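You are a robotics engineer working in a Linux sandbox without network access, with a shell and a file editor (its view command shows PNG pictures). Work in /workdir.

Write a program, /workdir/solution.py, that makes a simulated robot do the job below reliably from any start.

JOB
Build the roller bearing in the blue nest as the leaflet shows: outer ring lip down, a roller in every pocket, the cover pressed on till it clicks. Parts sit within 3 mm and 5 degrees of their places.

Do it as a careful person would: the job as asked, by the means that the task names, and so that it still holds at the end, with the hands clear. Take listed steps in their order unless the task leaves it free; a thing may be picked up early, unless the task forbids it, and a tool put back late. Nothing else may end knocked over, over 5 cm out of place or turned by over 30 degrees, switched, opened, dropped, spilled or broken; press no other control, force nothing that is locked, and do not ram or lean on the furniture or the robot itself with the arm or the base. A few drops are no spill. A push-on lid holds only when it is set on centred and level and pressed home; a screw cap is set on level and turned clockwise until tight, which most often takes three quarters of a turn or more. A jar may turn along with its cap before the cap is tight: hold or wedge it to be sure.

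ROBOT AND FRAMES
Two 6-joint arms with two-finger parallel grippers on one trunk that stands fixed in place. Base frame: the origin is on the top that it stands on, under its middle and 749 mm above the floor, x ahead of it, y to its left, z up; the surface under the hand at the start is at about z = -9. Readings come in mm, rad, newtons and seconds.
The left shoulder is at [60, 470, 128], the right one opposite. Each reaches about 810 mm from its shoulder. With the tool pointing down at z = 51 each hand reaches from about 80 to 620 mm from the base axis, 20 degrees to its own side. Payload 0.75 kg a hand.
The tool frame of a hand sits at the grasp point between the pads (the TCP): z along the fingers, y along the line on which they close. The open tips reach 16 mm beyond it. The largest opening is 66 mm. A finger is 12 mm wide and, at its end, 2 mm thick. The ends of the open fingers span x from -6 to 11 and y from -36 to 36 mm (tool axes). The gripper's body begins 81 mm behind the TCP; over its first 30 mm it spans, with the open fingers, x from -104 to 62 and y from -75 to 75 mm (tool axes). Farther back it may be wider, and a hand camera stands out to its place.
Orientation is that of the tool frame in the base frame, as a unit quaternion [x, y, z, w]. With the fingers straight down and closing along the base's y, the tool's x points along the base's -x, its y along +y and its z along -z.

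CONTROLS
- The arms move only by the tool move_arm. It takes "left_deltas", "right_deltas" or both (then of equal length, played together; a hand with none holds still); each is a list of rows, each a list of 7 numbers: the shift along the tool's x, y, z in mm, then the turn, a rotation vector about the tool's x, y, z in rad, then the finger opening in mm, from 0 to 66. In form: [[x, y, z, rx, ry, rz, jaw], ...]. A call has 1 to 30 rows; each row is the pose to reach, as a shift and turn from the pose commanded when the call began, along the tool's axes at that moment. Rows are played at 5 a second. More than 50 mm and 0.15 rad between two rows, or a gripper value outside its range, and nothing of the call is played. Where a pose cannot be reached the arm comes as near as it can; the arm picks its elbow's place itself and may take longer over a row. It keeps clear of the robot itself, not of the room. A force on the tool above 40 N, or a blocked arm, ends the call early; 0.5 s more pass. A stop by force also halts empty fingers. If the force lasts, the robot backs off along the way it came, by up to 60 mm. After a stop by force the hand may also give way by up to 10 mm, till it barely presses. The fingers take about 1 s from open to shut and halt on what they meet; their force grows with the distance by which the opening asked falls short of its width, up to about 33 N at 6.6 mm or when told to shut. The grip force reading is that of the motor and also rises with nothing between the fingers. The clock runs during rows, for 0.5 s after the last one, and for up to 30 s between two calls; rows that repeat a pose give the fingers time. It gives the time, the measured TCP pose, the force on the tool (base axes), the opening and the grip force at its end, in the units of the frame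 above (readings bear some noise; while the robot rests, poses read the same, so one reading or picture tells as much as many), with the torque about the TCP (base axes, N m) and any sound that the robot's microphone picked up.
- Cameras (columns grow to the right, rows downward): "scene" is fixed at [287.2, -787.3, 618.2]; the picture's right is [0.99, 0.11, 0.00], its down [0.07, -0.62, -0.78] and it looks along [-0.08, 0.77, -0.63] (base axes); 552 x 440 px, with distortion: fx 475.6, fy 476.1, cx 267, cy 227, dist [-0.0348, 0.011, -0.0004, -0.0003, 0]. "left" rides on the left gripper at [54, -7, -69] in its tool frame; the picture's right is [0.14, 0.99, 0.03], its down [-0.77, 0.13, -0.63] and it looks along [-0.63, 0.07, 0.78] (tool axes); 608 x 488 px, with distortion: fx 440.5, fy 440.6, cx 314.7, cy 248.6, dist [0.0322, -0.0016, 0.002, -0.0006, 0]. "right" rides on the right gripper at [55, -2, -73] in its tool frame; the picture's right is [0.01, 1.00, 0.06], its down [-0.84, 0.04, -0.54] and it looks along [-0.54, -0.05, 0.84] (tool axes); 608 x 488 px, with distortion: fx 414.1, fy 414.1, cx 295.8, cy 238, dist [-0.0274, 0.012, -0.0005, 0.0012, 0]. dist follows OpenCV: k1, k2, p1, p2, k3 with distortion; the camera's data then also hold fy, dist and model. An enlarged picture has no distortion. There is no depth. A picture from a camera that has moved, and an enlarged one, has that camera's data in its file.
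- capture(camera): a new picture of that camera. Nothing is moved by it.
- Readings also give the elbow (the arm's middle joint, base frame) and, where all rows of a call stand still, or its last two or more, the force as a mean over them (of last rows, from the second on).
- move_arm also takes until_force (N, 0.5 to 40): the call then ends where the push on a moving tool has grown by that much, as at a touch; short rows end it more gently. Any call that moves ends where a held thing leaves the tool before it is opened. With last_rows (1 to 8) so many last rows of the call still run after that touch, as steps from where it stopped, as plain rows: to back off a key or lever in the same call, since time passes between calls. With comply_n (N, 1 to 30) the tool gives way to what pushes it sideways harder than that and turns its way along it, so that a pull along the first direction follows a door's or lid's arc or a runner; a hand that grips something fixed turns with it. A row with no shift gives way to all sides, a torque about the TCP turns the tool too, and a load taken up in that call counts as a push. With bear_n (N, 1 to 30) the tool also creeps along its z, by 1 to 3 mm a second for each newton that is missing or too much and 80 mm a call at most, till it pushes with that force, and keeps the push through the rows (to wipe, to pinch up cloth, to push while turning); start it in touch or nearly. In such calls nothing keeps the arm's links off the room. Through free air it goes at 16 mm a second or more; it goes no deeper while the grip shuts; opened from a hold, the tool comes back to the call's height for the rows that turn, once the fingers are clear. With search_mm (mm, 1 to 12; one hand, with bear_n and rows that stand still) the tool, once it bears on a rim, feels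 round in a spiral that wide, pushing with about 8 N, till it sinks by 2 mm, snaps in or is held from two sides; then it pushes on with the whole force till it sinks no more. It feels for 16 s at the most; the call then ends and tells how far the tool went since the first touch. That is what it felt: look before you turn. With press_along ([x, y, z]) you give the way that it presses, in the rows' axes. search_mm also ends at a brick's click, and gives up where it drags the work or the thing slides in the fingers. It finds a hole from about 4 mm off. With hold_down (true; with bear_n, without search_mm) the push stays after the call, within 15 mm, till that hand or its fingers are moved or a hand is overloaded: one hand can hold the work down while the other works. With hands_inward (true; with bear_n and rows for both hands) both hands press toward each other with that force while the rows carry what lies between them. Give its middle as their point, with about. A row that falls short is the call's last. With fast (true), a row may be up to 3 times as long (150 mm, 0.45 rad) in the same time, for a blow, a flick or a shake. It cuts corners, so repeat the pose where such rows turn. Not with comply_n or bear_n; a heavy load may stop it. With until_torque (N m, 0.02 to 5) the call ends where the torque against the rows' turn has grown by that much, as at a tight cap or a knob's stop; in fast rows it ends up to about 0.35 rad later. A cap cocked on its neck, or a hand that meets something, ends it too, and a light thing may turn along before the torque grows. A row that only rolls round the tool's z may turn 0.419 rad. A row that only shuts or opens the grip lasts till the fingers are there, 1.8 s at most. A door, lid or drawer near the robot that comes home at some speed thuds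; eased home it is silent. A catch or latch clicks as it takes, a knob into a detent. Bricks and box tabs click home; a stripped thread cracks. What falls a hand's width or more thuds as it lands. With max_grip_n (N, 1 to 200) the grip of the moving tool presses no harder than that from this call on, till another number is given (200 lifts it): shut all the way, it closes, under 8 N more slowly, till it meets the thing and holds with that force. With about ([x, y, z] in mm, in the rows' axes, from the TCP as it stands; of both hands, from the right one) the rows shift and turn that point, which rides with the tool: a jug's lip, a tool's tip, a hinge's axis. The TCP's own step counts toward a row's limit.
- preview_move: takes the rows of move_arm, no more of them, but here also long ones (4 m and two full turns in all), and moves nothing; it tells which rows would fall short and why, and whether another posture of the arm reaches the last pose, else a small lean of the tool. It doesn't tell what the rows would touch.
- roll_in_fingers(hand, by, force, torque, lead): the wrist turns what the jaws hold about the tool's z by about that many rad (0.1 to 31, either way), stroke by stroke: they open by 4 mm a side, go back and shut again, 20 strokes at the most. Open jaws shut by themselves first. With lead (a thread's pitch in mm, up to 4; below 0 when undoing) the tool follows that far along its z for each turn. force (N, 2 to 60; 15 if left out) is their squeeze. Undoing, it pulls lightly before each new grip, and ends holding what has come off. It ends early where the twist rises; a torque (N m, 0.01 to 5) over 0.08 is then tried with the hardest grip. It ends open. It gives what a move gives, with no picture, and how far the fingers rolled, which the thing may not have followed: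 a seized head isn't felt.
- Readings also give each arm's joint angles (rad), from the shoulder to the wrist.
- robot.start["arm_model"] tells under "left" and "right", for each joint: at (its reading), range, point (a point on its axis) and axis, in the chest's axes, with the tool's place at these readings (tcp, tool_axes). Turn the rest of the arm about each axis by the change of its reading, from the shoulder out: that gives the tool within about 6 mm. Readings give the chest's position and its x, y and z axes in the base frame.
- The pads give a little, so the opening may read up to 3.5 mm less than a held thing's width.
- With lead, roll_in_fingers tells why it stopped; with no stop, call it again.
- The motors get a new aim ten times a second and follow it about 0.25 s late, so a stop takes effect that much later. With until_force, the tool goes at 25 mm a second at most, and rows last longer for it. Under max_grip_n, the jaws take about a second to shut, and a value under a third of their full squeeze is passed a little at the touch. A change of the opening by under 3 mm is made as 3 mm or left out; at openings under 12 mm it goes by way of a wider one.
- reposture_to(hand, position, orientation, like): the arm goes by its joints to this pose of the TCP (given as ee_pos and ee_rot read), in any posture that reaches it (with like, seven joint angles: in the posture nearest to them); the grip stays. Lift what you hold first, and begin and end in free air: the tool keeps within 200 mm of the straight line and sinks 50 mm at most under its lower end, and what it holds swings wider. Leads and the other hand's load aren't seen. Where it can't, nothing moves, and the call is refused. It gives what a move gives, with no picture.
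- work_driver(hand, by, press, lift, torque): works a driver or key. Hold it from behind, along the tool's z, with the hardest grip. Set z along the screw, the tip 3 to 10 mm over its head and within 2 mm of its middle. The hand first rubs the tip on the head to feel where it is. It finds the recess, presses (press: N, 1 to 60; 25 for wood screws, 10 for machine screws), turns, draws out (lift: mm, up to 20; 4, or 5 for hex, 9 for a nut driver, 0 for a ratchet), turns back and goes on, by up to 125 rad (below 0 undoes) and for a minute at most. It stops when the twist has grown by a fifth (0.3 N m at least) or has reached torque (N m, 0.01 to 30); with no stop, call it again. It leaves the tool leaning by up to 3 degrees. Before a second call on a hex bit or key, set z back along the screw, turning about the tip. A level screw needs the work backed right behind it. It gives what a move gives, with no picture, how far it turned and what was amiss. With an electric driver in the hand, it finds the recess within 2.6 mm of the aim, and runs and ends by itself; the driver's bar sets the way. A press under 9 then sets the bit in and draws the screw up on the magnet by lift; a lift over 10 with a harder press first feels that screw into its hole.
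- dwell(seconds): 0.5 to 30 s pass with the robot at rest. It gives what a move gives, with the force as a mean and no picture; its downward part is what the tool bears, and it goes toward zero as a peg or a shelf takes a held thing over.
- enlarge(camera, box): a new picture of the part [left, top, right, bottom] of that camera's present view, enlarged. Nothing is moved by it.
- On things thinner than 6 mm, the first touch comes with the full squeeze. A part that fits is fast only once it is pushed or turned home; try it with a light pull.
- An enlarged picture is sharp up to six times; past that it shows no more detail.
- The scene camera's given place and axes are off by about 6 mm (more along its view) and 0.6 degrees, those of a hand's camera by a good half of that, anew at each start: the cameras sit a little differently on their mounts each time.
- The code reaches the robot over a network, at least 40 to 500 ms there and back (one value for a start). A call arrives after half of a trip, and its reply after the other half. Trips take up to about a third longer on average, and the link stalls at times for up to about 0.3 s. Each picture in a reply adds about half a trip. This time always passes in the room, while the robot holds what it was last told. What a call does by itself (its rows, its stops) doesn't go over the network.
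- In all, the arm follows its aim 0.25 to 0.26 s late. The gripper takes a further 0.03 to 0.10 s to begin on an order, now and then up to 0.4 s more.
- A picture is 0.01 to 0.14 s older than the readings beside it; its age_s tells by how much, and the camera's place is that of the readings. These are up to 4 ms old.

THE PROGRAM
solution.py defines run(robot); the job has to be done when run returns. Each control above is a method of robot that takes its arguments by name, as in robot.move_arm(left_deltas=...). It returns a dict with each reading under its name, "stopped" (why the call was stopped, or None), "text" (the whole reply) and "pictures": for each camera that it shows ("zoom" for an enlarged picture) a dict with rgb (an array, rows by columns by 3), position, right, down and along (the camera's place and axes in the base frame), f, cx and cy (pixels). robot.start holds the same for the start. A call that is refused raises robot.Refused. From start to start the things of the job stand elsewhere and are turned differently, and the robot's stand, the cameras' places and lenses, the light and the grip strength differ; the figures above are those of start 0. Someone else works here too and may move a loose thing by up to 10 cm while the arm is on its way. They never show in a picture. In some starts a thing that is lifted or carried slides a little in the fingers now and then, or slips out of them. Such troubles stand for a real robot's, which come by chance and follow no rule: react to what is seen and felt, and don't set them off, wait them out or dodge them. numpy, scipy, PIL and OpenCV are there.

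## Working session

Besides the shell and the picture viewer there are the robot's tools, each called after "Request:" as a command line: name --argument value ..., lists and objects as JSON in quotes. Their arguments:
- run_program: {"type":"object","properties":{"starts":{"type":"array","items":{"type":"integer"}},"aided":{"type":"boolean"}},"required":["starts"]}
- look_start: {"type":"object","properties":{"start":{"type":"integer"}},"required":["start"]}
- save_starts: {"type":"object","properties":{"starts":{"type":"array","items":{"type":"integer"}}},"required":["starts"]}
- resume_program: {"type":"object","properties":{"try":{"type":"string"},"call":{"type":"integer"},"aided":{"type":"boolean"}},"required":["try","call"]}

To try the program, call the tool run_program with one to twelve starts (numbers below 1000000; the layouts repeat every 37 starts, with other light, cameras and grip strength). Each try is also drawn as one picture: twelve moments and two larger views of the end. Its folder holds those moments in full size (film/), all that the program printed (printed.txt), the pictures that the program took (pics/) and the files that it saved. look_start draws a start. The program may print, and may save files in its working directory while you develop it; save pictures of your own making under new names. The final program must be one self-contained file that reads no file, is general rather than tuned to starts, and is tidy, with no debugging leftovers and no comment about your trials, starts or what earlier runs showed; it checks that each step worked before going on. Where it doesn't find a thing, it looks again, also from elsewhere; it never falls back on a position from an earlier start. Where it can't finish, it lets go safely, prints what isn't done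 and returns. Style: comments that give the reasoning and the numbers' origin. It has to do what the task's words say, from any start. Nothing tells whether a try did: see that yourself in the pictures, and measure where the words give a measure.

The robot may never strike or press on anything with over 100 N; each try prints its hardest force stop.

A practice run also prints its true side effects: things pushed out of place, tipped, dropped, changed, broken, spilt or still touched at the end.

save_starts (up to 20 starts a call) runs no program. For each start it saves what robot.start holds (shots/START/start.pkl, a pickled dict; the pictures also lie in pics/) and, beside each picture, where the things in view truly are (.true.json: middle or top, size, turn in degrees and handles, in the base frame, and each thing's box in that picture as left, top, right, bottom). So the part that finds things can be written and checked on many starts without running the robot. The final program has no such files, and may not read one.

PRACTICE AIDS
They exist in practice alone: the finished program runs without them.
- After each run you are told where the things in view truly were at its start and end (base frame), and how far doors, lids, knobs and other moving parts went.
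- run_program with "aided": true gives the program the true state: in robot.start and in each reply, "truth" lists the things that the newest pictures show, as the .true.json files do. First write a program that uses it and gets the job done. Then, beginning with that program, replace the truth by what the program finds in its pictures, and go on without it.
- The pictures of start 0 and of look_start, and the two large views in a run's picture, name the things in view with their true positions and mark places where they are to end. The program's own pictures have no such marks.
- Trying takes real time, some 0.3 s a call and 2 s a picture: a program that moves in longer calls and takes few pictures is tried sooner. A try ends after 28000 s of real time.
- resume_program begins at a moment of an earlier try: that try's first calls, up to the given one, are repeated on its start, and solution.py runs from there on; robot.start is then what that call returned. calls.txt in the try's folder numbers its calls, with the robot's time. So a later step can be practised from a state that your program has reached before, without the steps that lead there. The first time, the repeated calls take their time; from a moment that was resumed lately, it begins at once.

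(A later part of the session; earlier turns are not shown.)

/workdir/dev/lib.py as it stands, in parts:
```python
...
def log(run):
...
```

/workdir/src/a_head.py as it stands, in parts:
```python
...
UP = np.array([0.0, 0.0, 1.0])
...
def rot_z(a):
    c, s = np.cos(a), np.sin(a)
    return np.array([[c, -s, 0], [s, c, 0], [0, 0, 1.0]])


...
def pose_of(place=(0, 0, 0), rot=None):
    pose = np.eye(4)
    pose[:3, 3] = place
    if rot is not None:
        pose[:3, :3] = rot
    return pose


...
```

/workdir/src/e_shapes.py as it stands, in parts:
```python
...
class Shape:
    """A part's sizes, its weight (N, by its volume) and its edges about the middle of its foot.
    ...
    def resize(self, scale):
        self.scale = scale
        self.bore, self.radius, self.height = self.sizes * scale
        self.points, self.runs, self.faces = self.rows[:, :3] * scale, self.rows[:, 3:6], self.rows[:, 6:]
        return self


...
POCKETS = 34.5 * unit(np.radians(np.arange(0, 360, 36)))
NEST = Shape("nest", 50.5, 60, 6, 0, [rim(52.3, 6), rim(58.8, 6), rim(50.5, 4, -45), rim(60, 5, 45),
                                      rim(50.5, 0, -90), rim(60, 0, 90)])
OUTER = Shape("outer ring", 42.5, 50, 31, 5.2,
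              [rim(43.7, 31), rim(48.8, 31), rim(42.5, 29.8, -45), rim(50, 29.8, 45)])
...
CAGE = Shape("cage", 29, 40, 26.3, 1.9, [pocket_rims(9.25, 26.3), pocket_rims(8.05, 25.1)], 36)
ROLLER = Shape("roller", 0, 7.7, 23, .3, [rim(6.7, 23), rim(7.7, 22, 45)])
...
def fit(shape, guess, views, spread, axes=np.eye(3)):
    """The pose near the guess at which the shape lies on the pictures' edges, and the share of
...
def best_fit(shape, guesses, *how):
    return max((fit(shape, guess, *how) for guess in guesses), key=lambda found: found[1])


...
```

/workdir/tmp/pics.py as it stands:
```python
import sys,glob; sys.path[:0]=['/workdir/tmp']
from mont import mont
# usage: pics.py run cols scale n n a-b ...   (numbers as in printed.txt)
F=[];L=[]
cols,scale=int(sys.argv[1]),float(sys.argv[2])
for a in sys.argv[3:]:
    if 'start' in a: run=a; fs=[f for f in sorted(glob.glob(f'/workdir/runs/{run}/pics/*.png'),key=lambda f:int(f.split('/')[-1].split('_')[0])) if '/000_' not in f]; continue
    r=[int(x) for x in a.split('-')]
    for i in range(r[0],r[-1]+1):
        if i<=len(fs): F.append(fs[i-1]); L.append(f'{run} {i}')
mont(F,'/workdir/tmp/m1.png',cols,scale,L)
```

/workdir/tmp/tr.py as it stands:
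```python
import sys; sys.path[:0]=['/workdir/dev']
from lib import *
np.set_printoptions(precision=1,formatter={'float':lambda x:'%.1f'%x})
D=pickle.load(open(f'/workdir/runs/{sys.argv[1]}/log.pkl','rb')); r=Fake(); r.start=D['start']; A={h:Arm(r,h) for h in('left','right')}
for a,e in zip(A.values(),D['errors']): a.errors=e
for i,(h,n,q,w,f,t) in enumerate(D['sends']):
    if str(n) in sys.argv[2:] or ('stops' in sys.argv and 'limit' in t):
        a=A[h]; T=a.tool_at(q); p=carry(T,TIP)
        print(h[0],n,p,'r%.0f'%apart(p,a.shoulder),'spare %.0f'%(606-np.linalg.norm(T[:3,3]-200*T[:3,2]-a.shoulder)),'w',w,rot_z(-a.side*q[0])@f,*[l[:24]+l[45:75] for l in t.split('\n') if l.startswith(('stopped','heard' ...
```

```bash
cd /workdir && cut -c1-170 runs/019_start22/notes.txt | head -150
```

```text
 46 found outer ring [231.6 155.4 -0.2] 0.75
 46 found cover [547.6 237.4 12.1] 0.83
 46 found cage [359.8 122.0 -0.2] 0.66
 46 found inner ring [230.6 312.8 0.1] 0.78
 46 found roller [423.8 51.0 -0.4] 0.78
 46 found roller [404.6 -101.8 -0.0] 0.73
 46 found roller [189.1 52.2 0.2] 0.70
 46 found roller [122.0 -341.1 0.3] 0.70
 46 found roller [150.3 -107.1 -0.1] 0.67
 46 found roller [377.9 -133.9 -0.3] 0.66
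 46 found roller [390.1 -358.2 -0.3] 0.66
 46 found roller [368.6 -210.0 -0.2] 0.64
 46 found roller [177.1 -275.3 0.6] 0.61
 46 found roller [306.7 -464.3 1.5] 0.61
 49 TAKE outer ring [231.6 155.4 -0.2] -> [280.0 -19.0 11.8] left 3.73 lean 0.00 roll [-1.00 75.00]
 50   see [0.1 0.1 0.1] 0.94
 50   lip 0.90
 50   at grip True [-0.0 -0.3 0.9 0.1 0.1 0.1]
 50   shut 0.15
 51   hold 7.60 [-0.0 -0.0 -0.0 0.0 0.0 -0.0] 0.00 [-7.1 0.9 8.0 1.6 2.1 0.0] 0.28
 51 TROUBLE the outer ring is askew in the fingers
 51   put down [0.3 -1.9 1.4 0.1 0.2 0.1]
 57 found roller [377.6 -134.1 -0.1] 0.77
 57 found roller [404.5 -101.7 -0.0] 0.74
 57 found roller [423.7 50.9 -0.1] 0.68
 57 found roller [189.4 52.0 -0.3] 0.67
 57 found roller [150.6 -107.0 0.1] 0.64
 57 TAKE outer ring [231.6 155.5 -0.1] -> [280.0 -19.0 11.8] left 3.73 lean 0.00 roll [-1.00 75.00]
 58   see [0.6 1.3 0.0] 0.95
 58   lip 0.89
 58   at grip True [0.6 -0.3 0.6 -0.2 -0.4 0.0]
 58   shut -0.05
 59   hold 7.40 [-0.0 0.0 0.0 -0.0 0.0 -0.0] 0.00 [-6.9 0.9 8.4 1.5 2.8 0.0] 0.28
 59 TROUBLE the outer ring is askew in the fingers
 59   put down [1.0 -1.5 0.8 -0.0 0.0 0.1]
 65 found roller [189.3 51.7 0.2] 0.68
 65 found roller [377.4 -133.9 -0.1] 0.66
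 65 found roller [405.1 -102.0 -0.5] 0.66
 65 found roller [423.5 50.6 -0.0] 0.63
 65 found roller [150.6 -107.3 -0.0] 0.62
 65 TAKE outer ring [232.2 156.9 -0.1] -> [280.0 -19.0 11.8] left 3.73 lean 0.00 roll [-1.00 75.00]
 66   see [0.9 -1.1 0.1] 0.94
 66   lip 0.87
 66   at grip True [-0.9 -0.2 0.3 -0.0 -0.1 -0.1]
 66   shut -0.05
 67   hold 7.40 [-0.0 -0.0 -0.0 0.0 0.0 0.0] 0.00 [0.9 0.0 -0.8 -0.4 -0.1 -0.0] 0.83
 67   nest [-0.3 -0.0 0.0] 0.76
 67     over True [-0.5 -0.9 -0.9]
 67     over True [-0.1 0.1 -1.2]
 67     lower [1.2 0.4 4.0] [1.0 0.2 3.2]
 67     circle 2.50 [-0.1 0.3 2.3]
 67     lower [0.5 -0.1 1.3] [0.1 1.1 0.3]
 68   inspect [0.1 -0.1 -0.0] 0.39 [-0.6 -0.5 -0.6 -0.0 0.2 0.0] 0.95
 68 TAKE cage [359.8 122.0 -0.2] -> [280.1 -19.1 11.8] left 3.68 lean 12.00 roll [-20.00 24.00]
 69   see [-0.3 -0.1 -0.0] 0.92
 69   at grip True [0.1 -0.8 0.9 -0.0 -0.0 -0.0]
 69   shut -2.63
 70   hold 8.30 [-0.1 -0.8 -0.2 -0.2 0.0 0.1] 0.85 [-0.0 -0.8 -0.3 -0.2 0.0 0.1] 0.86
 70   nest [-1.1 0.0 0.0] 0.55
 70     over True [1.0 0.4 1.3]
 70     over True [-0.3 0.2 -0.6]
 70     lower [-0.0 -0.7 0.8] [0.4 -1.2 3.6]
 70     drop [-0.1 0.5 1.4]
 71   inspect [-0.8 0.1 -35.9] 0.96 [0.5 -0.3 -0.4 0.0 0.1 2.1] 0.94
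 71 TAKE roller [122.0 -341.1 0.3] -> [266.4 -50.8 14.2] right 3.99 lean -12.00 roll [0.00 58.00]
 72   see [-0.1 -0.0 0.0] 0.81
 72   at grip True [0.7 -0.2 -0.3 -0.0 0.0 -0.1]
 72   shut -1.40
 73   hold 13.90 [0.4 0.3 0.0 -0.0 0.1 -0.0] 0.73 [0.2 0.3 0.8 -0.2 0.5 -0.0] 0.74
 73   nest [0.5 -0.4 0.1] 0.75
 73     over True [0.5 0.5 1.4]
 73     over True [-0.3 0.2 0.6]
 73     lower [1.1 0.3 6.4] [1.0 -0.4 14.5]
 73     circle 2.50 [1.5 -1.1 3.3]
 73     lower [0.3 -0.2 0.2] [1.6 1.5 3.2]
 74   inspect [0.4 -0.3 1.9] 0.89 [-0.3 -0.2 0.7 0.0 -0.0 -0.0] 0.69
 74 TAKE roller [189.3 51.7 0.2] -> [270.2 13.7 14.2] left 3.38 lean 12.00 roll [-0.00 10.00]
 75   see [-0.1 0.5 0.0] 0.85
 75   at grip True [-0.6 0.6 0.7 -0.2 -0.0 0.2]
 75   shut -1.40
 76   hold 13.90 [0.3 -0.2 -0.1 0.0 0.1 -0.0] 0.81 [0.6 -0.3 -0.7 0.0 -0.0 -0.0] 0.78
 76   nest [0.1 0.2 0.2] 0.78
 76     over True [0.1 0.2 -1.3]
 76     over True [-0.0 0.3 0.6]
 76     lower [0.4 -0.4 0.0] [0.3 -2.2 4.4]
 77   inspect [-0.2 0.3 0.0] 0.92 [-0.2 -0.3 0.9 0.0 -0.0 -0.0] 0.74
 77 TAKE roller [377.4 -133.9 -0.1] -> [251.1 -38.2 14.2] right 2.36 lean 0.00 roll [1.00 -5.00]
 78   see [0.3 -0.3 0.0] 0.83
 78   at grip True [0.6 0.4 0.8 -0.0 0.1 -0.1]
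 78   shut -1.40
 79   hold 13.70 [1.3 0.6 0.2 -0.1 -0.1 -0.0] 0.82 [0.9 0.6 1.3 -0.2 0.3 0.0] 0.84
 79   nest [0.4 -0.5 -0.2] 0.77
 79     over True [0.6 -0.1 0.1]
 79     over True [-0.3 -0.5 -1.2]
 79     lower [1.3 0.5 4.7] [3.4 4.8 11.7]
 79     circle 2.50 [-1.0 -1.4 4.1]
 79     lower [-0.3 0.5 2.7] [0.3 -0.1 5.1]
 80   inspect [-0.2 -0.5 -0.6] 0.86 [-0.5 -0.5 1.8 0.0 -0.0 0.0] 0.79
 80     press 6 3 [-0.2 -0.4 0.7] [0.1 -0.3 0.3] [0.3 0.6 4.3]
 80     press 8 4 [-0.3 -0.2 0.7] [0.1 -0.4 0.2] [-2.8 0.2 9.7]
 80     press 10 5 [-0.1 -0.3 0.5] [0.2 -0.2 0.2] [-0.3 -0.3 14.3]
 81   inspect [-0.0 -0.3 -0.5] 0.84 [-0.4 -0.4 1.4 0.0 -0.0 -0.0] 0.78
 81 TAKE roller [390.1 -358.2 -0.3] -> [288.1 -52.9 14.1] right 2.45 lean 0.00 roll [-27.00 -8.00]
 82   see [0.2 -0.0 0.0] 0.85
 82   at grip True [-1.0 0.1 -1.2 0.1 0.1 -0.5]
 82   shut -1.40
 83   hold 13.90 [-0.7 0.1 -0.3 -0.0 0.7 0.0] 0.77 [1.1 0.3 -4.5 -0.1 -0.3 -0.0] 0.80
 83   nest [0.4 0.1 0.0] 0.67
 83     over True [0.6 0.2 0.8]
 83     over True [0.4 0.4 -0.1]
 83     lower [0.2 0.4 -1.1] [0.9 1.3 3.9]
 84   inspect [0.1 -0.0 -0.2] 0.87 [-0.2 0.5 1.5 -0.0 -0.0 0.0] 0.82
 84 TAKE roller [405.1 -102.0 -0.5] -> [245.2 -18.0 14.1] right 3.30 lean 12.00 roll [2.00 -2.00]
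 85   see [-0.1 0.4 0.0] 0.87
 85   at grip True [0.3 -0.2 -0.3 0.1 0.1 -0.1]
 85   shut -1.40
 86   hold 13.90 [-0.3 0.3 -0.4 -0.1 0.7 0.0] 0.74 [0.4 0.4 -1.9 -0.4 0.5 0.1] 0.75
 86   nest [0.2 0.2 0.1] 0.62
 86     over True [0.1 -0.5 0.1]
 86     over True [0.0 -0.5 -0.6]
 86     lower [-0.0 0.1 0.2] [0.7 1.8 4.1]
 87   inspect [-0.0 0.4 0.3] 0.84 [0.1 -0.2 1.0 0.0 0.0 0.0] 0.79
 87 TAKE roller [368.6 -210.0 -0.2] -> [306.0 -41.0 14.1] right 3.22 lean 0.00 roll [3.00 8.00]
 88   see [0.0 -0.0 0.0] 0.83
 88   at grip True [0.0 0.3 0.0 -0.1 0.2 -0.0]
 88   shut -1.40
 88    ! right stopped in row 7 (right hand): the held thing left the tool; the commanded pose is now the measured one
 88 TROUBLE the roller slipped out of the fingers
 94 found lying roller [353.3 -207.1 0.5] 0.51
 94 found lying roller [224.6 -90.6 12.9] 0.42
 94 found roller [318.4 -104.4 1.1] 0.37
 94 TAKE roller [423.5 50.6 -0.0] -> [252.7 2.1 14.1] left 4.85 lean 12.00 roll [4.00 -10.00]
 95   see [0.4 0.8 0.0] 0.85
 95   at grip True [-0.0 0.6 -0.3 0.1 0.2 -0.2]
 95   shut -1.40
 96   hold 13.90 [0.5 -0.3 -0.1 0.1 0.2 -0.0] 0.74 [3.6 -0.7 -7.7 -0.6 -3.9 0.1] 0.75
 96   nest [-0.1 0.6 0.1] 0.67
 96     over True [0.6 0.0 1.4]
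 96     over True [0.4 0.5 0.7]
 96     lower [1.5 0.6 5.8] [-1.0 1.6 9.7]
 96     circle 2.50 [0.8 2.6 2.2]
 96     lower [0.1 0.9 0.3] [2.6 -4.5 2.1]
 97   inspect [0.1 0.5 -1.2] 0.81 [0.4 -0.3 1.0 0.0 0.0 -0.0] 0.74
 97 TAKE roller [150.6 -107.3 -0.0] -> [305.6 -41.0 14.1] right 3.20 lean 0.00 roll [3.00 -8.00]
 98   see [0.1 0.2 0.0] 0.87
 98   at grip True [0.1 -0.4 0.8 0.1 -0.2 0.0]
 98   shut -1.40
 99   hold 13.90 [0.0 0.4 -0.0 -0.1 0.5 -0.0] 0.83 [-0.1 0.3 0.4 -0.2 1.1 0.0] 0.83
 99   nest [0.2 -0.7 0.3] 0.66
 99     over True [0.6 0.6 -0.1]
```

```bash
cd /workdir && ls runs/019_start22 runs/019_start22/film; cut -c1-170 runs/019_start22/notes.txt | tail -70
```

```text
runs/019_start22:
calls.txt
film
film.png
log.pkl
notes.txt
pics
printed.txt
solution.py

runs/019_start22/film:
00_0s.png
01_23s.png
02_65s.png
03_93s.png
04_139s.png
05_213s.png
06_295s.png
07_367s.png
08_506s.png
09_628s.png
10_817s.png
11_886s.png
102   hold 13.90 [-0.0 0.2 -0.2 0.0 0.2 -0.0] 0.67 [0.3 0.2 -0.7 -0.0 0.2 -0.0] 0.67
102   nest [0.2 0.3 -0.0] 0.70
102     over True [0.4 0.6 0.9]
102     over True [0.1 0.5 0.6]
102     lower [-0.2 0.8 -0.4] [0.5 0.9 3.7]
103   inspect [0.2 0.0 -0.2] 0.83 [-0.4 0.2 0.5 -0.0 -0.0 0.0] 0.79
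103 TAKE roller [306.7 -464.3 1.5] -> [308.8 -1.6 14.1] right 3.69 lean 12.00 roll [2.00 -8.00]
104   see [-0.6 -0.0 -0.0] 0.79
104   at grip True [-0.6 0.5 -0.4 0.0 0.4 0.0]
104   shut -1.40
105   hold 13.90 [0.4 0.5 0.3 -0.1 -0.0 0.0] 0.72 [-0.2 0.4 1.7 -0.2 0.7 0.0] 0.74
105   nest [0.0 0.1 0.2] 0.77
105     over True [0.9 -0.1 0.1]
105     over True [0.2 -0.1 1.2]
105     lower [-1.1 -0.1 -0.2] [0.4 2.0 3.9]
106   inspect [0.3 0.5 0.1] 0.85 [0.1 -0.3 0.9 0.0 0.0 0.0] 0.76
106 upright costs 18.01
106 TAKE lying roller [353.3 -207.1 0.5] -> [160.0 -320.0 11.0] right 18.01 lean 42.00 roll [-148.00 -13.00]
106   way [12 12 12 12 10.74]
107   see [0.8 -0.5 -0.0] 0.74
107   at grip True [0.6 -0.3 0.2 0.1 -0.2 0.2]
107   shut -1.40
107   put down [-0.7 0.2 0.9 -0.2 0.1 0.1]
110 found roller [160.4 -306.4 -0.0] 0.74
110 TAKE roller [160.4 -306.4 -0.0] -> [292.9 12.5 14.1] right 4.04 lean 12.00 roll [-8.00 -6.00]
111   see [-0.0 0.2 0.0] 0.86
111   at grip True [-0.3 0.3 -0.3 -0.1 0.4 -0.4]
111   shut -1.40
112   hold 13.90 [-0.3 0.3 -0.4 -0.2 0.5 0.0] 0.79 [0.3 0.3 -1.6 -0.4 0.5 0.1] 0.78
112   nest [-0.2 -0.3 0.1] 0.76
112     over True [0.2 -0.5 0.4]
112     over True [-0.3 -0.2 0.3]
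112     lower [-0.0 0.3 -0.1] [0.6 0.4 3.8]
113   inspect [-0.2 -0.2 -0.1] 0.83 [0.1 -0.2 0.4 0.0 -0.0 0.0] 0.70
113 TAKE cover [547.6 237.4 12.1] -> [279.9 -19.5 37.7] left 4.88 lean 12.00 roll [-64.00 -31.00]
114   see [0.5 0.3 0.0] 0.95
114   at grip True [-0.1 -1.0 -1.2 -0.2 0.1 -0.2]
114   shut -0.72
114    ! left stopped in row 5 (left hand): the held thing left the tool; the commanded pose is now the measured one
114 TROUBLE the cover slipped out of the fingers
120 found cover [546.2 236.6 12.1] 0.86
120 TAKE cover [546.2 236.6 12.1] -> [279.9 -19.5 37.7] left 4.43 lean 12.00 roll [-64.00 -31.00]
121   see [0.5 0.7 0.0] 0.95
121   at grip True [0.8 -0.2 0.7 0.2 -0.0 0.1]
121   shut -0.82
122   hold 12.10 [-0.1 -0.2 -0.4 0.3 0.2 -0.1] 0.89 [-0.0 -0.4 -0.6 0.3 0.4 -0.1] 0.89
122   nest [-0.1 0.5 -0.0] 0.53
122     over True [-0.4 0.3 -1.4]
122     over True [0.4 0.4 1.2]
122     lower [0.4 -0.3 0.8] [-0.8 -2.2 3.2]
122     drop [-0.1 -0.5 0.8]
123   inspect [0.0 0.7 -0.8] 0.33 [-0.1 -0.8 1.0 0.0 -0.1 -0.0] 0.96
123     press 6 2 [0.1 0.7 1.6] [0.0 -0.4 -0.1] [-12.4 -0.5 4.9]
123     press 12 0 [0.4 0.2 0.5] [0.0 -0.4 0.1] [-2.1 -0.5 17.5]
123     press 18 0 [0.5 0.2 0.4] [0.0 -0.2 0.2] [-15.0 0.4 24.1]
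123     press 23 0 [0.5 0.2 0.4] [0.0 -0.2 0.2] [-3.7 -0.4 35.1]
123    ! right stopped in row 4 (right hand): the force on the tool passed its limit at 40 N (the readings are from after the stop); the commanded pose is now the measure
123     press 27 0 [0.4 0.2 0.5] [0.2 -0.2 0.2] [-2.6 0.3 0.8]
124   inspect [-0.1 -0.4 -0.0] 0.94 [-0.1 -0.0 0.5 0.0 0.4 0.0] 0.92
124 NO CLICK
124 TAKE inner ring [230.6 312.8 0.1] -> [279.8 -19.2 11.6] left 4.00 lean 12.00 roll [-4.00 7.00]
125   see [-0.1 -0.0 0.1] 0.95
125   at grip True [-0.2 -0.8 0.1 0.0 -0.0 -0.1]
125   shut -0.26
126   hold 52.40 [-0.6 -0.3 -0.8 0.1 -0.2 -0.0] 0.88 [-0.2 -0.3 -1.3 0.1 0.2 -0.0] 0.88
126   nest [0.0 0.1 -0.0] 0.56
126     over True [0.7 -0.9 -0.2]
126     over True [0.4 -0.4 -1.6]
126     lower [-0.5 -0.5 -0.7] [0.9 -3.4 1.5]
127   inspect [-0.1 0.5 -0.0] 0.96 [-0.5 0.5 0.2 -0.1 -0.0 0.0] 0.92
```

View /workdir/runs/019_start22/film.png

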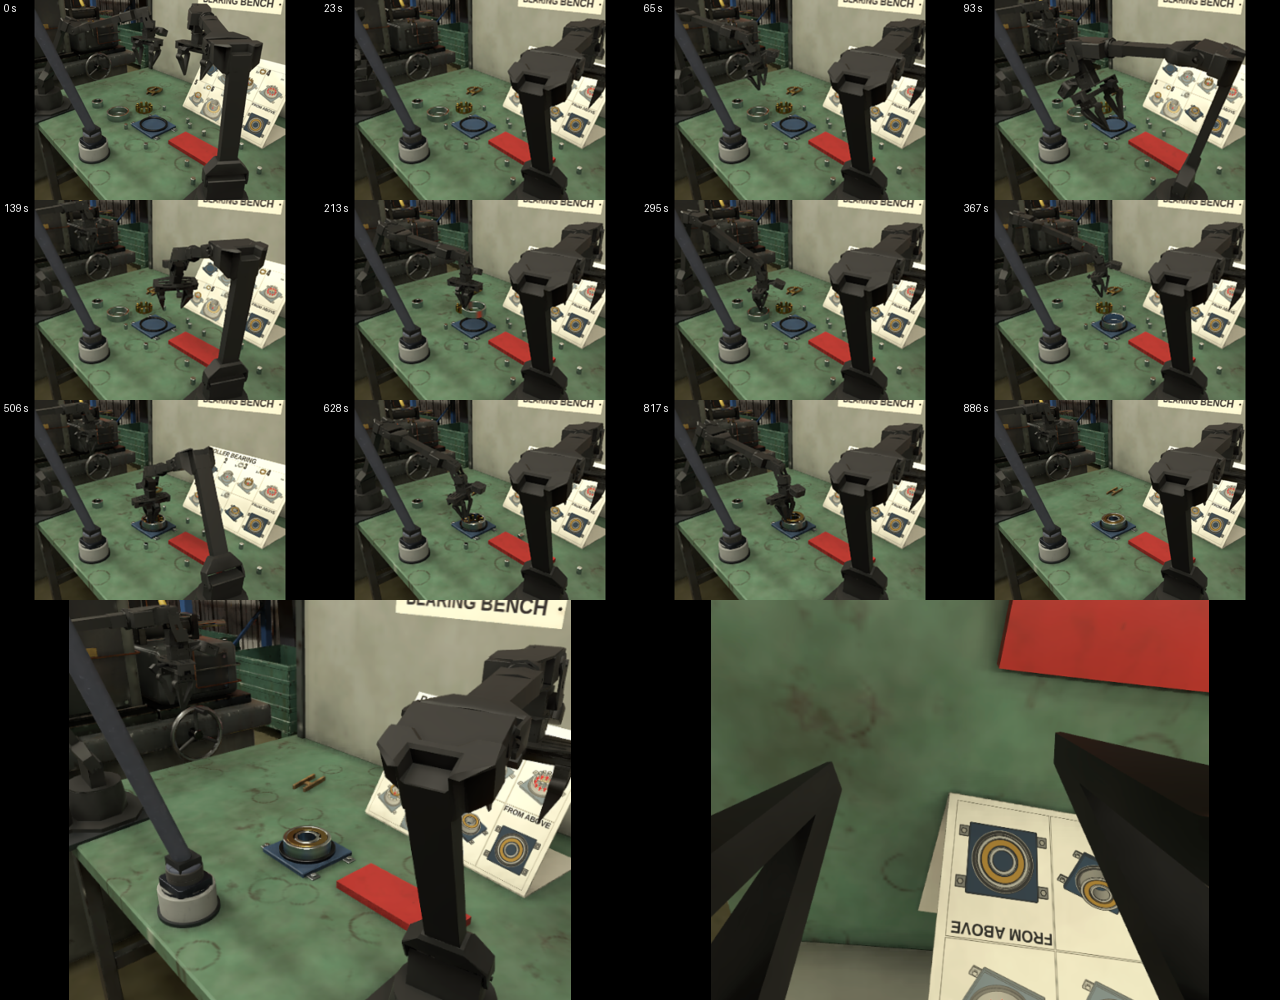

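```bash
cd /workdir && python3 tmp/pics.py 4 0.7 019_start22 50 51 68 70 71 73 74 113 122 123 126 127; cat runs/019_start22/printed.txt | cut -c1-300 | head -20
```

```text
fitted 14 click False circles 4 presses 1 stops 1
 51 the outer ring is askew in the fingers
 59 the outer ring is askew in the fingers
 88 the roller slipped out of the fingers
114 the cover slipped out of the fingers
```

View /workdir/tmp/m1.png

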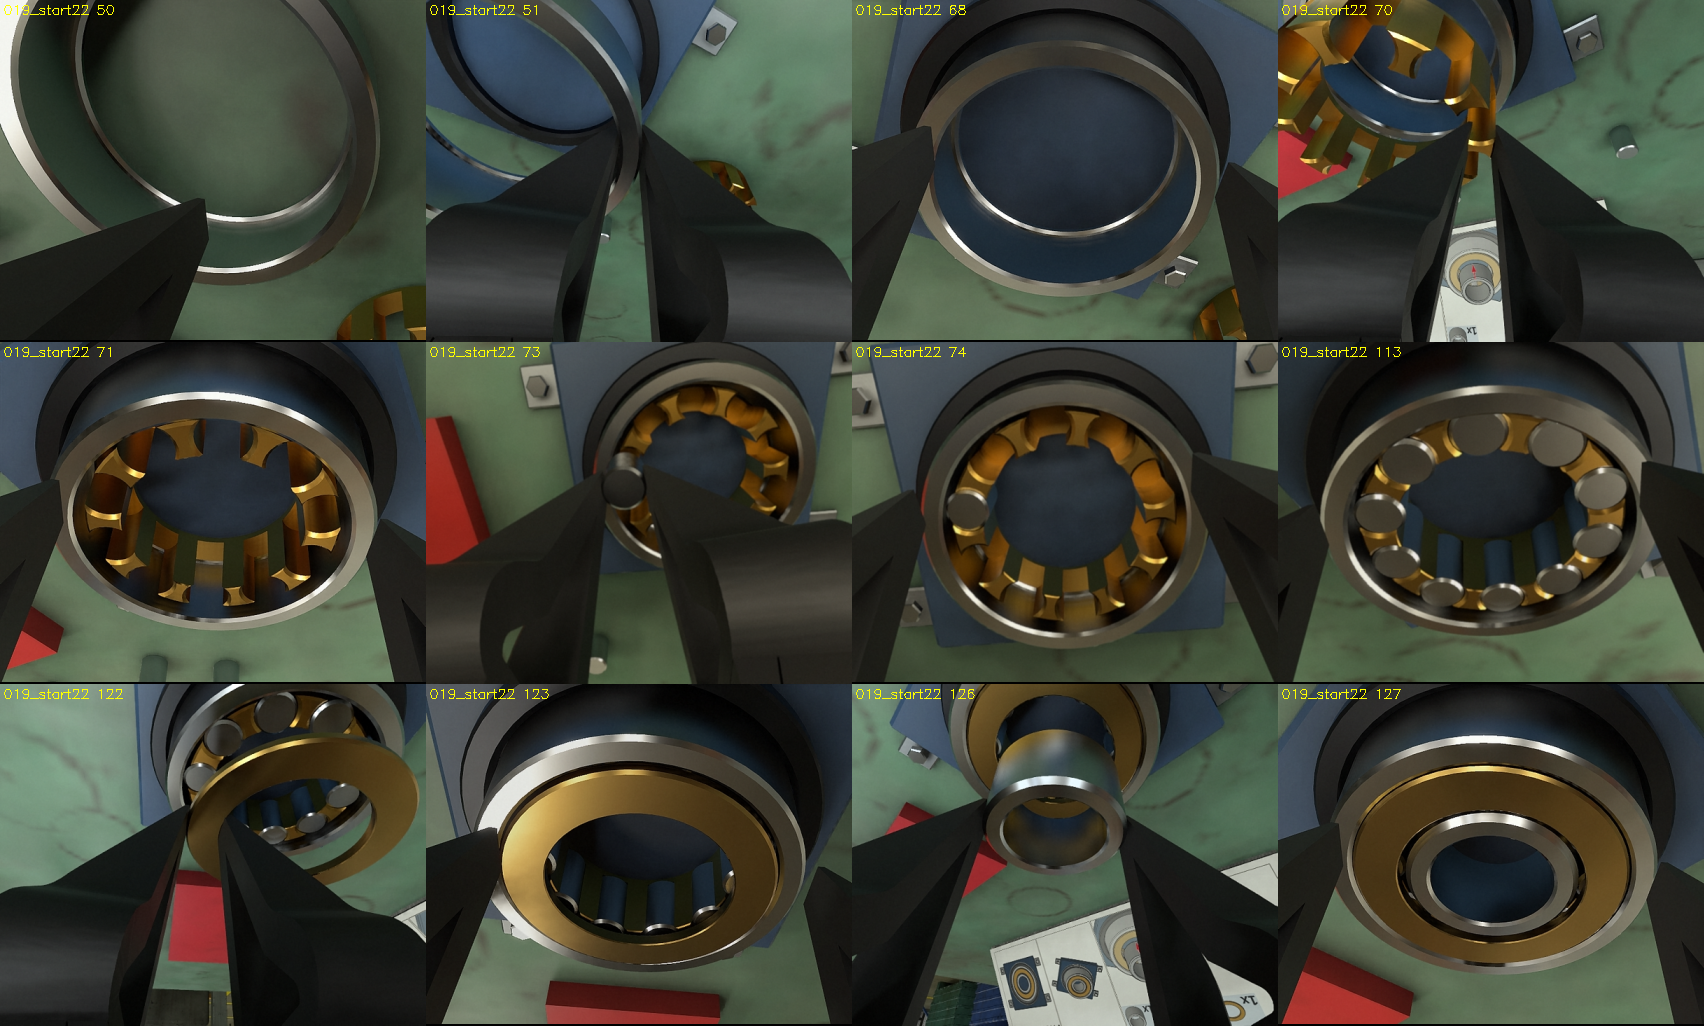

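```bash
cd /workdir && python3 tmp/tr.py 019_start12 stops | head -20; sed -n 14,60p runs/019_start12/notes.txt | cut -c1-150
```

```text
l 58 [323.3 -53.1 47.2] r586 spare 73 w 7.8 [-15.9 0.7 -6.4] stopped in row 4 (left he tool passed its limit at 47 
l 73 [327.1 -53.9 50.6] r588 spare 70 w 8.5 [-15.6 1.2 -6.7] stopped in row 4 (left he tool passed its limit at 46 
l 81 [324.9 -55.9 48.1] r589 spare 69 w 8.1 [-17.1 1.0 -6.2] stopped in row 4 (left he tool passed its limit at 40 
l 89 [329.7 -54.7 52.7] r590 spare 68 w 7.6 [-15.6 0.6 -5.1] stopped in row 4 (left he tool passed its limit at 45 
 46 found roller [413.1 -350.1 0.5] 0.60
 49 TAKE outer ring [175.6 259.7 -0.4] -> [297.1 -111.0 12.2] left 11.37 lean 24.00 roll [13.00 36.00]
 50   see [0.7 0.6 0.0] 0.92
 50   lip 0.80
 50   at grip True [-0.8 -0.4 -1.3 0.3 0.1 0.0]
 50   shut -0.14
 50    ! left stopped in row 7 (left hand): the held thing left the tool; the commanded pose is now the measured one
 50 TROUBLE the outer ring slipped out of the fingers
 56 found outer ring [178.7 261.7 -0.5] 0.64
 56 TAKE outer ring [178.7 261.7 -0.5] -> [297.1 -111.0 12.2] left 11.37 lean 24.00 roll [10.00 36.00]
 57   see [0.9 0.6 0.0] 0.91
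 57   lip 0.80
 57   at grip True [-0.2 -0.5 0.0 0.0 0.3 -0.2]
 57   shut -0.14
 58   hold 7.60 [-0.0 0.0 0.0 -0.0 0.0 0.0] 0.00 [-4.6 0.0 -2.4 0.0 -6.8 0.0] 0.00
 58 TROUBLE the outer ring is askew in the fingers
 58    ! left stopped in row 4 (left hand): the force on the tool passed its limit at 47 N (the readings are from after the stop); the commanded pose 
 58   put down [1.3 1.3 -0.4 0.6 -0.5 -1.1]
 64 found roller [411.1 -209.2 0.3] 0.77
 64 found roller [199.1 -46.5 0.3] 0.70
 64 found roller [439.2 -54.9 0.0] 0.59
 64 TAKE outer ring [179.6 262.4 -0.5] -> [297.1 -111.0 12.2] left 11.37 lean 24.00 roll [10.00 36.00]
 65   see [0.4 -0.5 0.0] 0.22
 65 TROUBLE the outer ring is not where it was seen
 71 found outer ring [178.8 266.8 -0.8] 0.56
 71 TAKE outer ring [178.8 266.8 -0.8] -> [297.1 -111.0 12.2] left 11.36 lean 24.00 roll [7.00 36.00]
 72   see [0.8 0.7 0.0] 0.90
 72   lip 0.79
 72   at grip True [-0.5 -0.4 -0.0 0.1 -0.1 -0.2]
 72   shut 0.06
 73   hold 8.10 [-0.0 0.0 -0.0 -0.0 -0.0 -0.0] 0.00 [-4.6 -0.0 -2.4 -0.0 -6.8 0.0] 0.00
 73 TROUBLE the outer ring is askew in the fingers
 73    ! left stopped in row 4 (left hand): the force on the tool passed its limit at 46 N (the readings are from after the stop); the commanded pose 
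 73    ! left stopped in row 4 (left hand): the held thing left the tool; the commanded pose is now the measured one
 73 TROUBLE the outer ring slipped out of the fingers
 79 found outer ring [185.9 273.0 -0.7] 0.67
 79 TAKE outer ring [185.9 273.0 -0.7] -> [297.1 -111.0 12.2] left 11.36 lean 24.00 roll [-0.00 36.00]
 80   see [0.6 0.7 0.0] 0.88
 80   lip 0.75
 80   at grip True [0.2 -0.1 0.1 0.1 0.0 -0.1]
 80   shut 0.06
 81   hold 7.80 [-0.0 -0.0 0.0 0.0 0.0 0.0] 0.00 [-4.6 -0.0 -2.4 -0.0 -6.8 -0.0] 0.00
 81 TROUBLE the outer ring is askew in the fingers
 81    ! left stopped in row 4 (left hand): the force on the tool passed its limit at 40 N (the readings are from after the stop); the commanded pose 
 81   put down [2.4 -1.4 0.9 -0.3 -0.8 -0.2]
 87 found roller [439.1 -54.9 -0.1] 0.77
 87 found roller [199.3 -45.8 -0.4] 0.68
```

```bash
cd /workdir && cat > tmp/cen.py <<'E'
import sys; sys.path[:0]=['/workdir/dev']
from lib import *
for run in sys.argv[1:]:
    D=log(run)
    ns=[int(l[:3]) for l in open(f'/workdir/runs/{run}/notes.txt') if ' inspect ' in l]
    both=Shape('b',*OUTER.sizes,0,[OUTER.rows,CAGE.rows]).resize(NEST.scale)
    for n in ns[1:15]:
        v=D['view'](n)
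        nest,s=best_fit(both,[D['nest']@pose_of(rot=rot_z(np.radians(a))) for a in range(-15,18,3)],[v],(1,1,.02,.001,.001,.03))
        r=[fit(ROLLER,nest@pose_of((p+3.3*UP)*NEST.scale),[v],(.3,.3,1,.001,.001,.001)) for p in POCKETS]
        print(run,n,'%.2f'%s,' '.join('%.2f/%4.1f'%(u,p[2,3]-nest[2,3]) for p,u in r))
E
python3 tmp/cen.py 019_start22 019_start0
```

```text
019_start22 71 0.97 0.32/ 3.3 0.29/ 3.2 0.34/ 3.3 0.51/ 3.5 0.41/ 3.9 0.40/ 4.0 0.37/ 3.7 0.38/ 3.6 0.38/ 3.3 0.31/ 3.3
019_start22 74 0.88 0.29/ 4.0 0.22/ 3.5 0.28/ 3.0 0.29/ 3.2 0.38/ 4.0 0.36/ 4.0 0.38/ 3.4 0.36/ 3.8 0.69/ 3.4 0.24/ 5.9
019_start22 77 0.95 0.41/ 3.1 0.34/ 3.2 0.48/ 2.8 0.50/ 3.4 0.74/ 3.5 0.38/ 3.4 0.40/ 3.5 0.35/ 3.2 0.74/ 3.2 0.30/ 3.0
019_start22 80 0.89 0.33/ 4.3 0.33/ 3.8 0.37/ 3.8 0.29/ 3.8 0.73/ 3.1 0.35/ 3.4 0.40/ 4.4 0.78/ 3.9 0.74/ 4.0 0.36/ 4.5
019_start22 81 0.88 0.33/ 3.9 0.31/ 3.7 0.27/ 3.7 0.23/ 3.4 0.73/ 3.0 0.37/ 3.6 0.40/ 4.4 0.79/ 3.7 0.81/ 3.8 0.35/ 4.4
019_start22 84 0.90 0.37/ 4.0 0.33/ 3.6 0.24/ 3.5 0.28/ 3.3 0.69/ 2.9 0.38/ 3.8 0.35/ 4.3 0.74/ 3.6 0.74/ 3.8 0.81/ 3.7
019_start22 87 0.89 0.39/ 3.4 0.38/ 3.5 0.24/ 3.4 0.37/ 3.4 0.72/ 3.0 0.38/ 3.3 0.79/ 3.6 0.65/ 3.1 0.68/ 2.9 0.78/ 3.4
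019_start22 97 0.87 0.30/ 3.8 0.30/ 3.5 0.38/ 3.7 0.49/ 3.9 0.76/ 3.7 0.76/ 3.7 0.82/ 3.5 0.78/ 3.5 0.77/ 3.3 0.72/ 3.0
019_start22 100 0.89 0.78/ 3.1 0.38/ 3.1 0.27/ 3.2 0.22/ 2.9 0.72/ 2.7 0.78/ 2.9 0.79/ 3.3 0.73/ 3.6 0.74/ 3.5 0.81/ 3.3
019_start22 103 0.91 0.76/ 3.1 0.79/ 3.0 0.31/ 3.2 0.36/ 3.2 0.72/ 2.8 0.76/ 2.9 0.78/ 3.4 0.65/ 2.9 0.63/ 2.9 0.74/ 3.1
019_start22 106 0.90 0.79/ 3.2 0.74/ 3.0 0.76/ 3.4 0.30/ 3.2 0.68/ 2.9 0.74/ 3.0 0.78/ 3.5 0.68/ 2.9 0.65/ 3.0 0.73/ 3.1
019_start22 113 0.89 0.72/ 3.1 0.78/ 3.0 0.74/ 3.4 0.69/ 3.0 0.73/ 2.8 0.76/ 3.0 0.82/ 3.4 0.68/ 3.0 0.67/ 2.9 0.77/ 2.9
019_start22 123 0.51 0.29/ 2.4 0.14/ 3.5 0.17/ 6.0 0.22/ 7.0 0.22/ 7.0 0.17/ 4.8 0.17/ 4.2 0.27/ 4.2 0.30/ 3.6 0.20/ 2.2
019_start22 124 0.57 0.12/ 4.4 0.18/ 5.5 0.08/ 5.3 0.08/ 5.3 0.21/ 7.4 0.17/ 6.7 0.14/ 5.9 0.21/ 3.8 0.21/ 4.0 0.21/ 4.0
019_start0 55 0.84 0.30/ 3.8 0.30/ 3.6 0.28/ 3.8 0.37/ 4.1 0.42/ 4.5 0.37/ 4.5 0.40/ 4.6 0.36/ 4.1 0.35/ 3.8 0.24/ 3.7
019_start0 58 0.87 0.28/ 3.6 0.36/ 3.8 0.30/ 3.7 0.30/ 3.6 0.39/ 3.9 0.45/ 4.3 0.69/ 3.1 0.45/ 4.4 0.39/ 4.0 0.34/ 3.7
019_start0 61 0.92 0.79/ 4.0 0.45/ 4.3 0.41/ 3.9 0.33/ 3.8 0.27/ 3.5 0.26/ 3.1 0.77/ 3.8 0.45/ 3.7 0.49/ 4.1 0.40/ 4.6
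019_start0 62 0.89 0.68/ 2.7 0.42/ 4.4 0.45/ 3.7 0.33/ 4.0 0.29/ 3.9 0.27/ 1.6 0.77/ 3.8 0.38/ 4.0 0.49/ 4.2 0.42/ 4.6
019_start0 63 0.87 0.73/ 2.9 0.40/ 4.4 0.47/ 3.9 0.36/ 3.9 0.28/ 3.8 0.27/ 2.8 0.82/ 3.9 0.38/ 4.1 0.45/ 4.2 0.41/ 4.7
019_start0 83 0.87 0.74/ 3.4 0.35/ 3.8 0.31/ 3.6 0.30/ 3.9 0.39/ 4.0 0.74/ 3.0 0.68/ 3.3 0.47/ 4.6 0.41/ 4.1 0.32/ 3.7
019_start0 100 0.78 0.40/ 2.6 0.54/ 4.1 0.40/ 4.3 0.28/ 4.0 0.31/ 3.8 0.72/ 4.0 0.81/ 4.0 0.38/ 4.2 0.45/ 4.6 0.42/ 4.8
019_start0 101 0.77 0.44/ 2.6 0.44/ 5.0 0.37/ 4.6 0.35/ 4.3 0.31/ 4.5 0.71/ 4.1 0.82/ 3.9 0.47/ 4.1 0.50/ 4.3 0.37/ 5.0
019_start0 102 0.80 0.46/ 3.4 0.45/ 5.2 0.44/ 4.5 0.31/ 4.0 0.29/ 4.3 0.67/ 4.0 0.78/ 4.0 0.41/ 3.9 0.49/ 4.3 0.36/ 5.0
019_start0 113 0.77 0.42/ 3.5 0.44/ 4.8 0.38/ 4.4 0.29/ 4.1 0.27/ 4.2 0.68/ 4.1 0.82/ 4.0 0.37/ 4.1 0.49/ 4.4 0.41/ 4.8
019_start0 114 0.76 0.36/ 2.7 0.38/ 4.7 0.41/ 3.5 0.24/ 3.4 0.27/ 3.6 0.73/ 4.2 0.79/ 4.0 0.41/ 4.4 0.50/ 4.4 0.37/ 4.9
019_start0 115 0.78 0.40/ 2.8 0.45/ 4.6 0.36/ 4.4 0.32/ 4.4 0.26/ 4.2 0.74/ 4.0 0.81/ 4.0 0.44/ 4.0 0.55/ 4.4 0.35/ 5.0
019_start0 124 0.78 0.47/ 3.5 0.44/ 4.1 0.40/ 3.6 0.33/ 3.3 0.28/ 2.8 0.73/ 3.6 0.82/ 3.6 0.36/ 3.7 0.47/ 3.6 0.79/ 3.2
019_start0 125 0.82 0.23/ 1.8 0.38/ 4.4 0.40/ 3.8 0.31/ 3.8 0.26/ 3.9 0.77/ 3.8 0.82/ 4.0 0.47/ 4.2 0.47/ 4.5 0.77/ 3.8
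```

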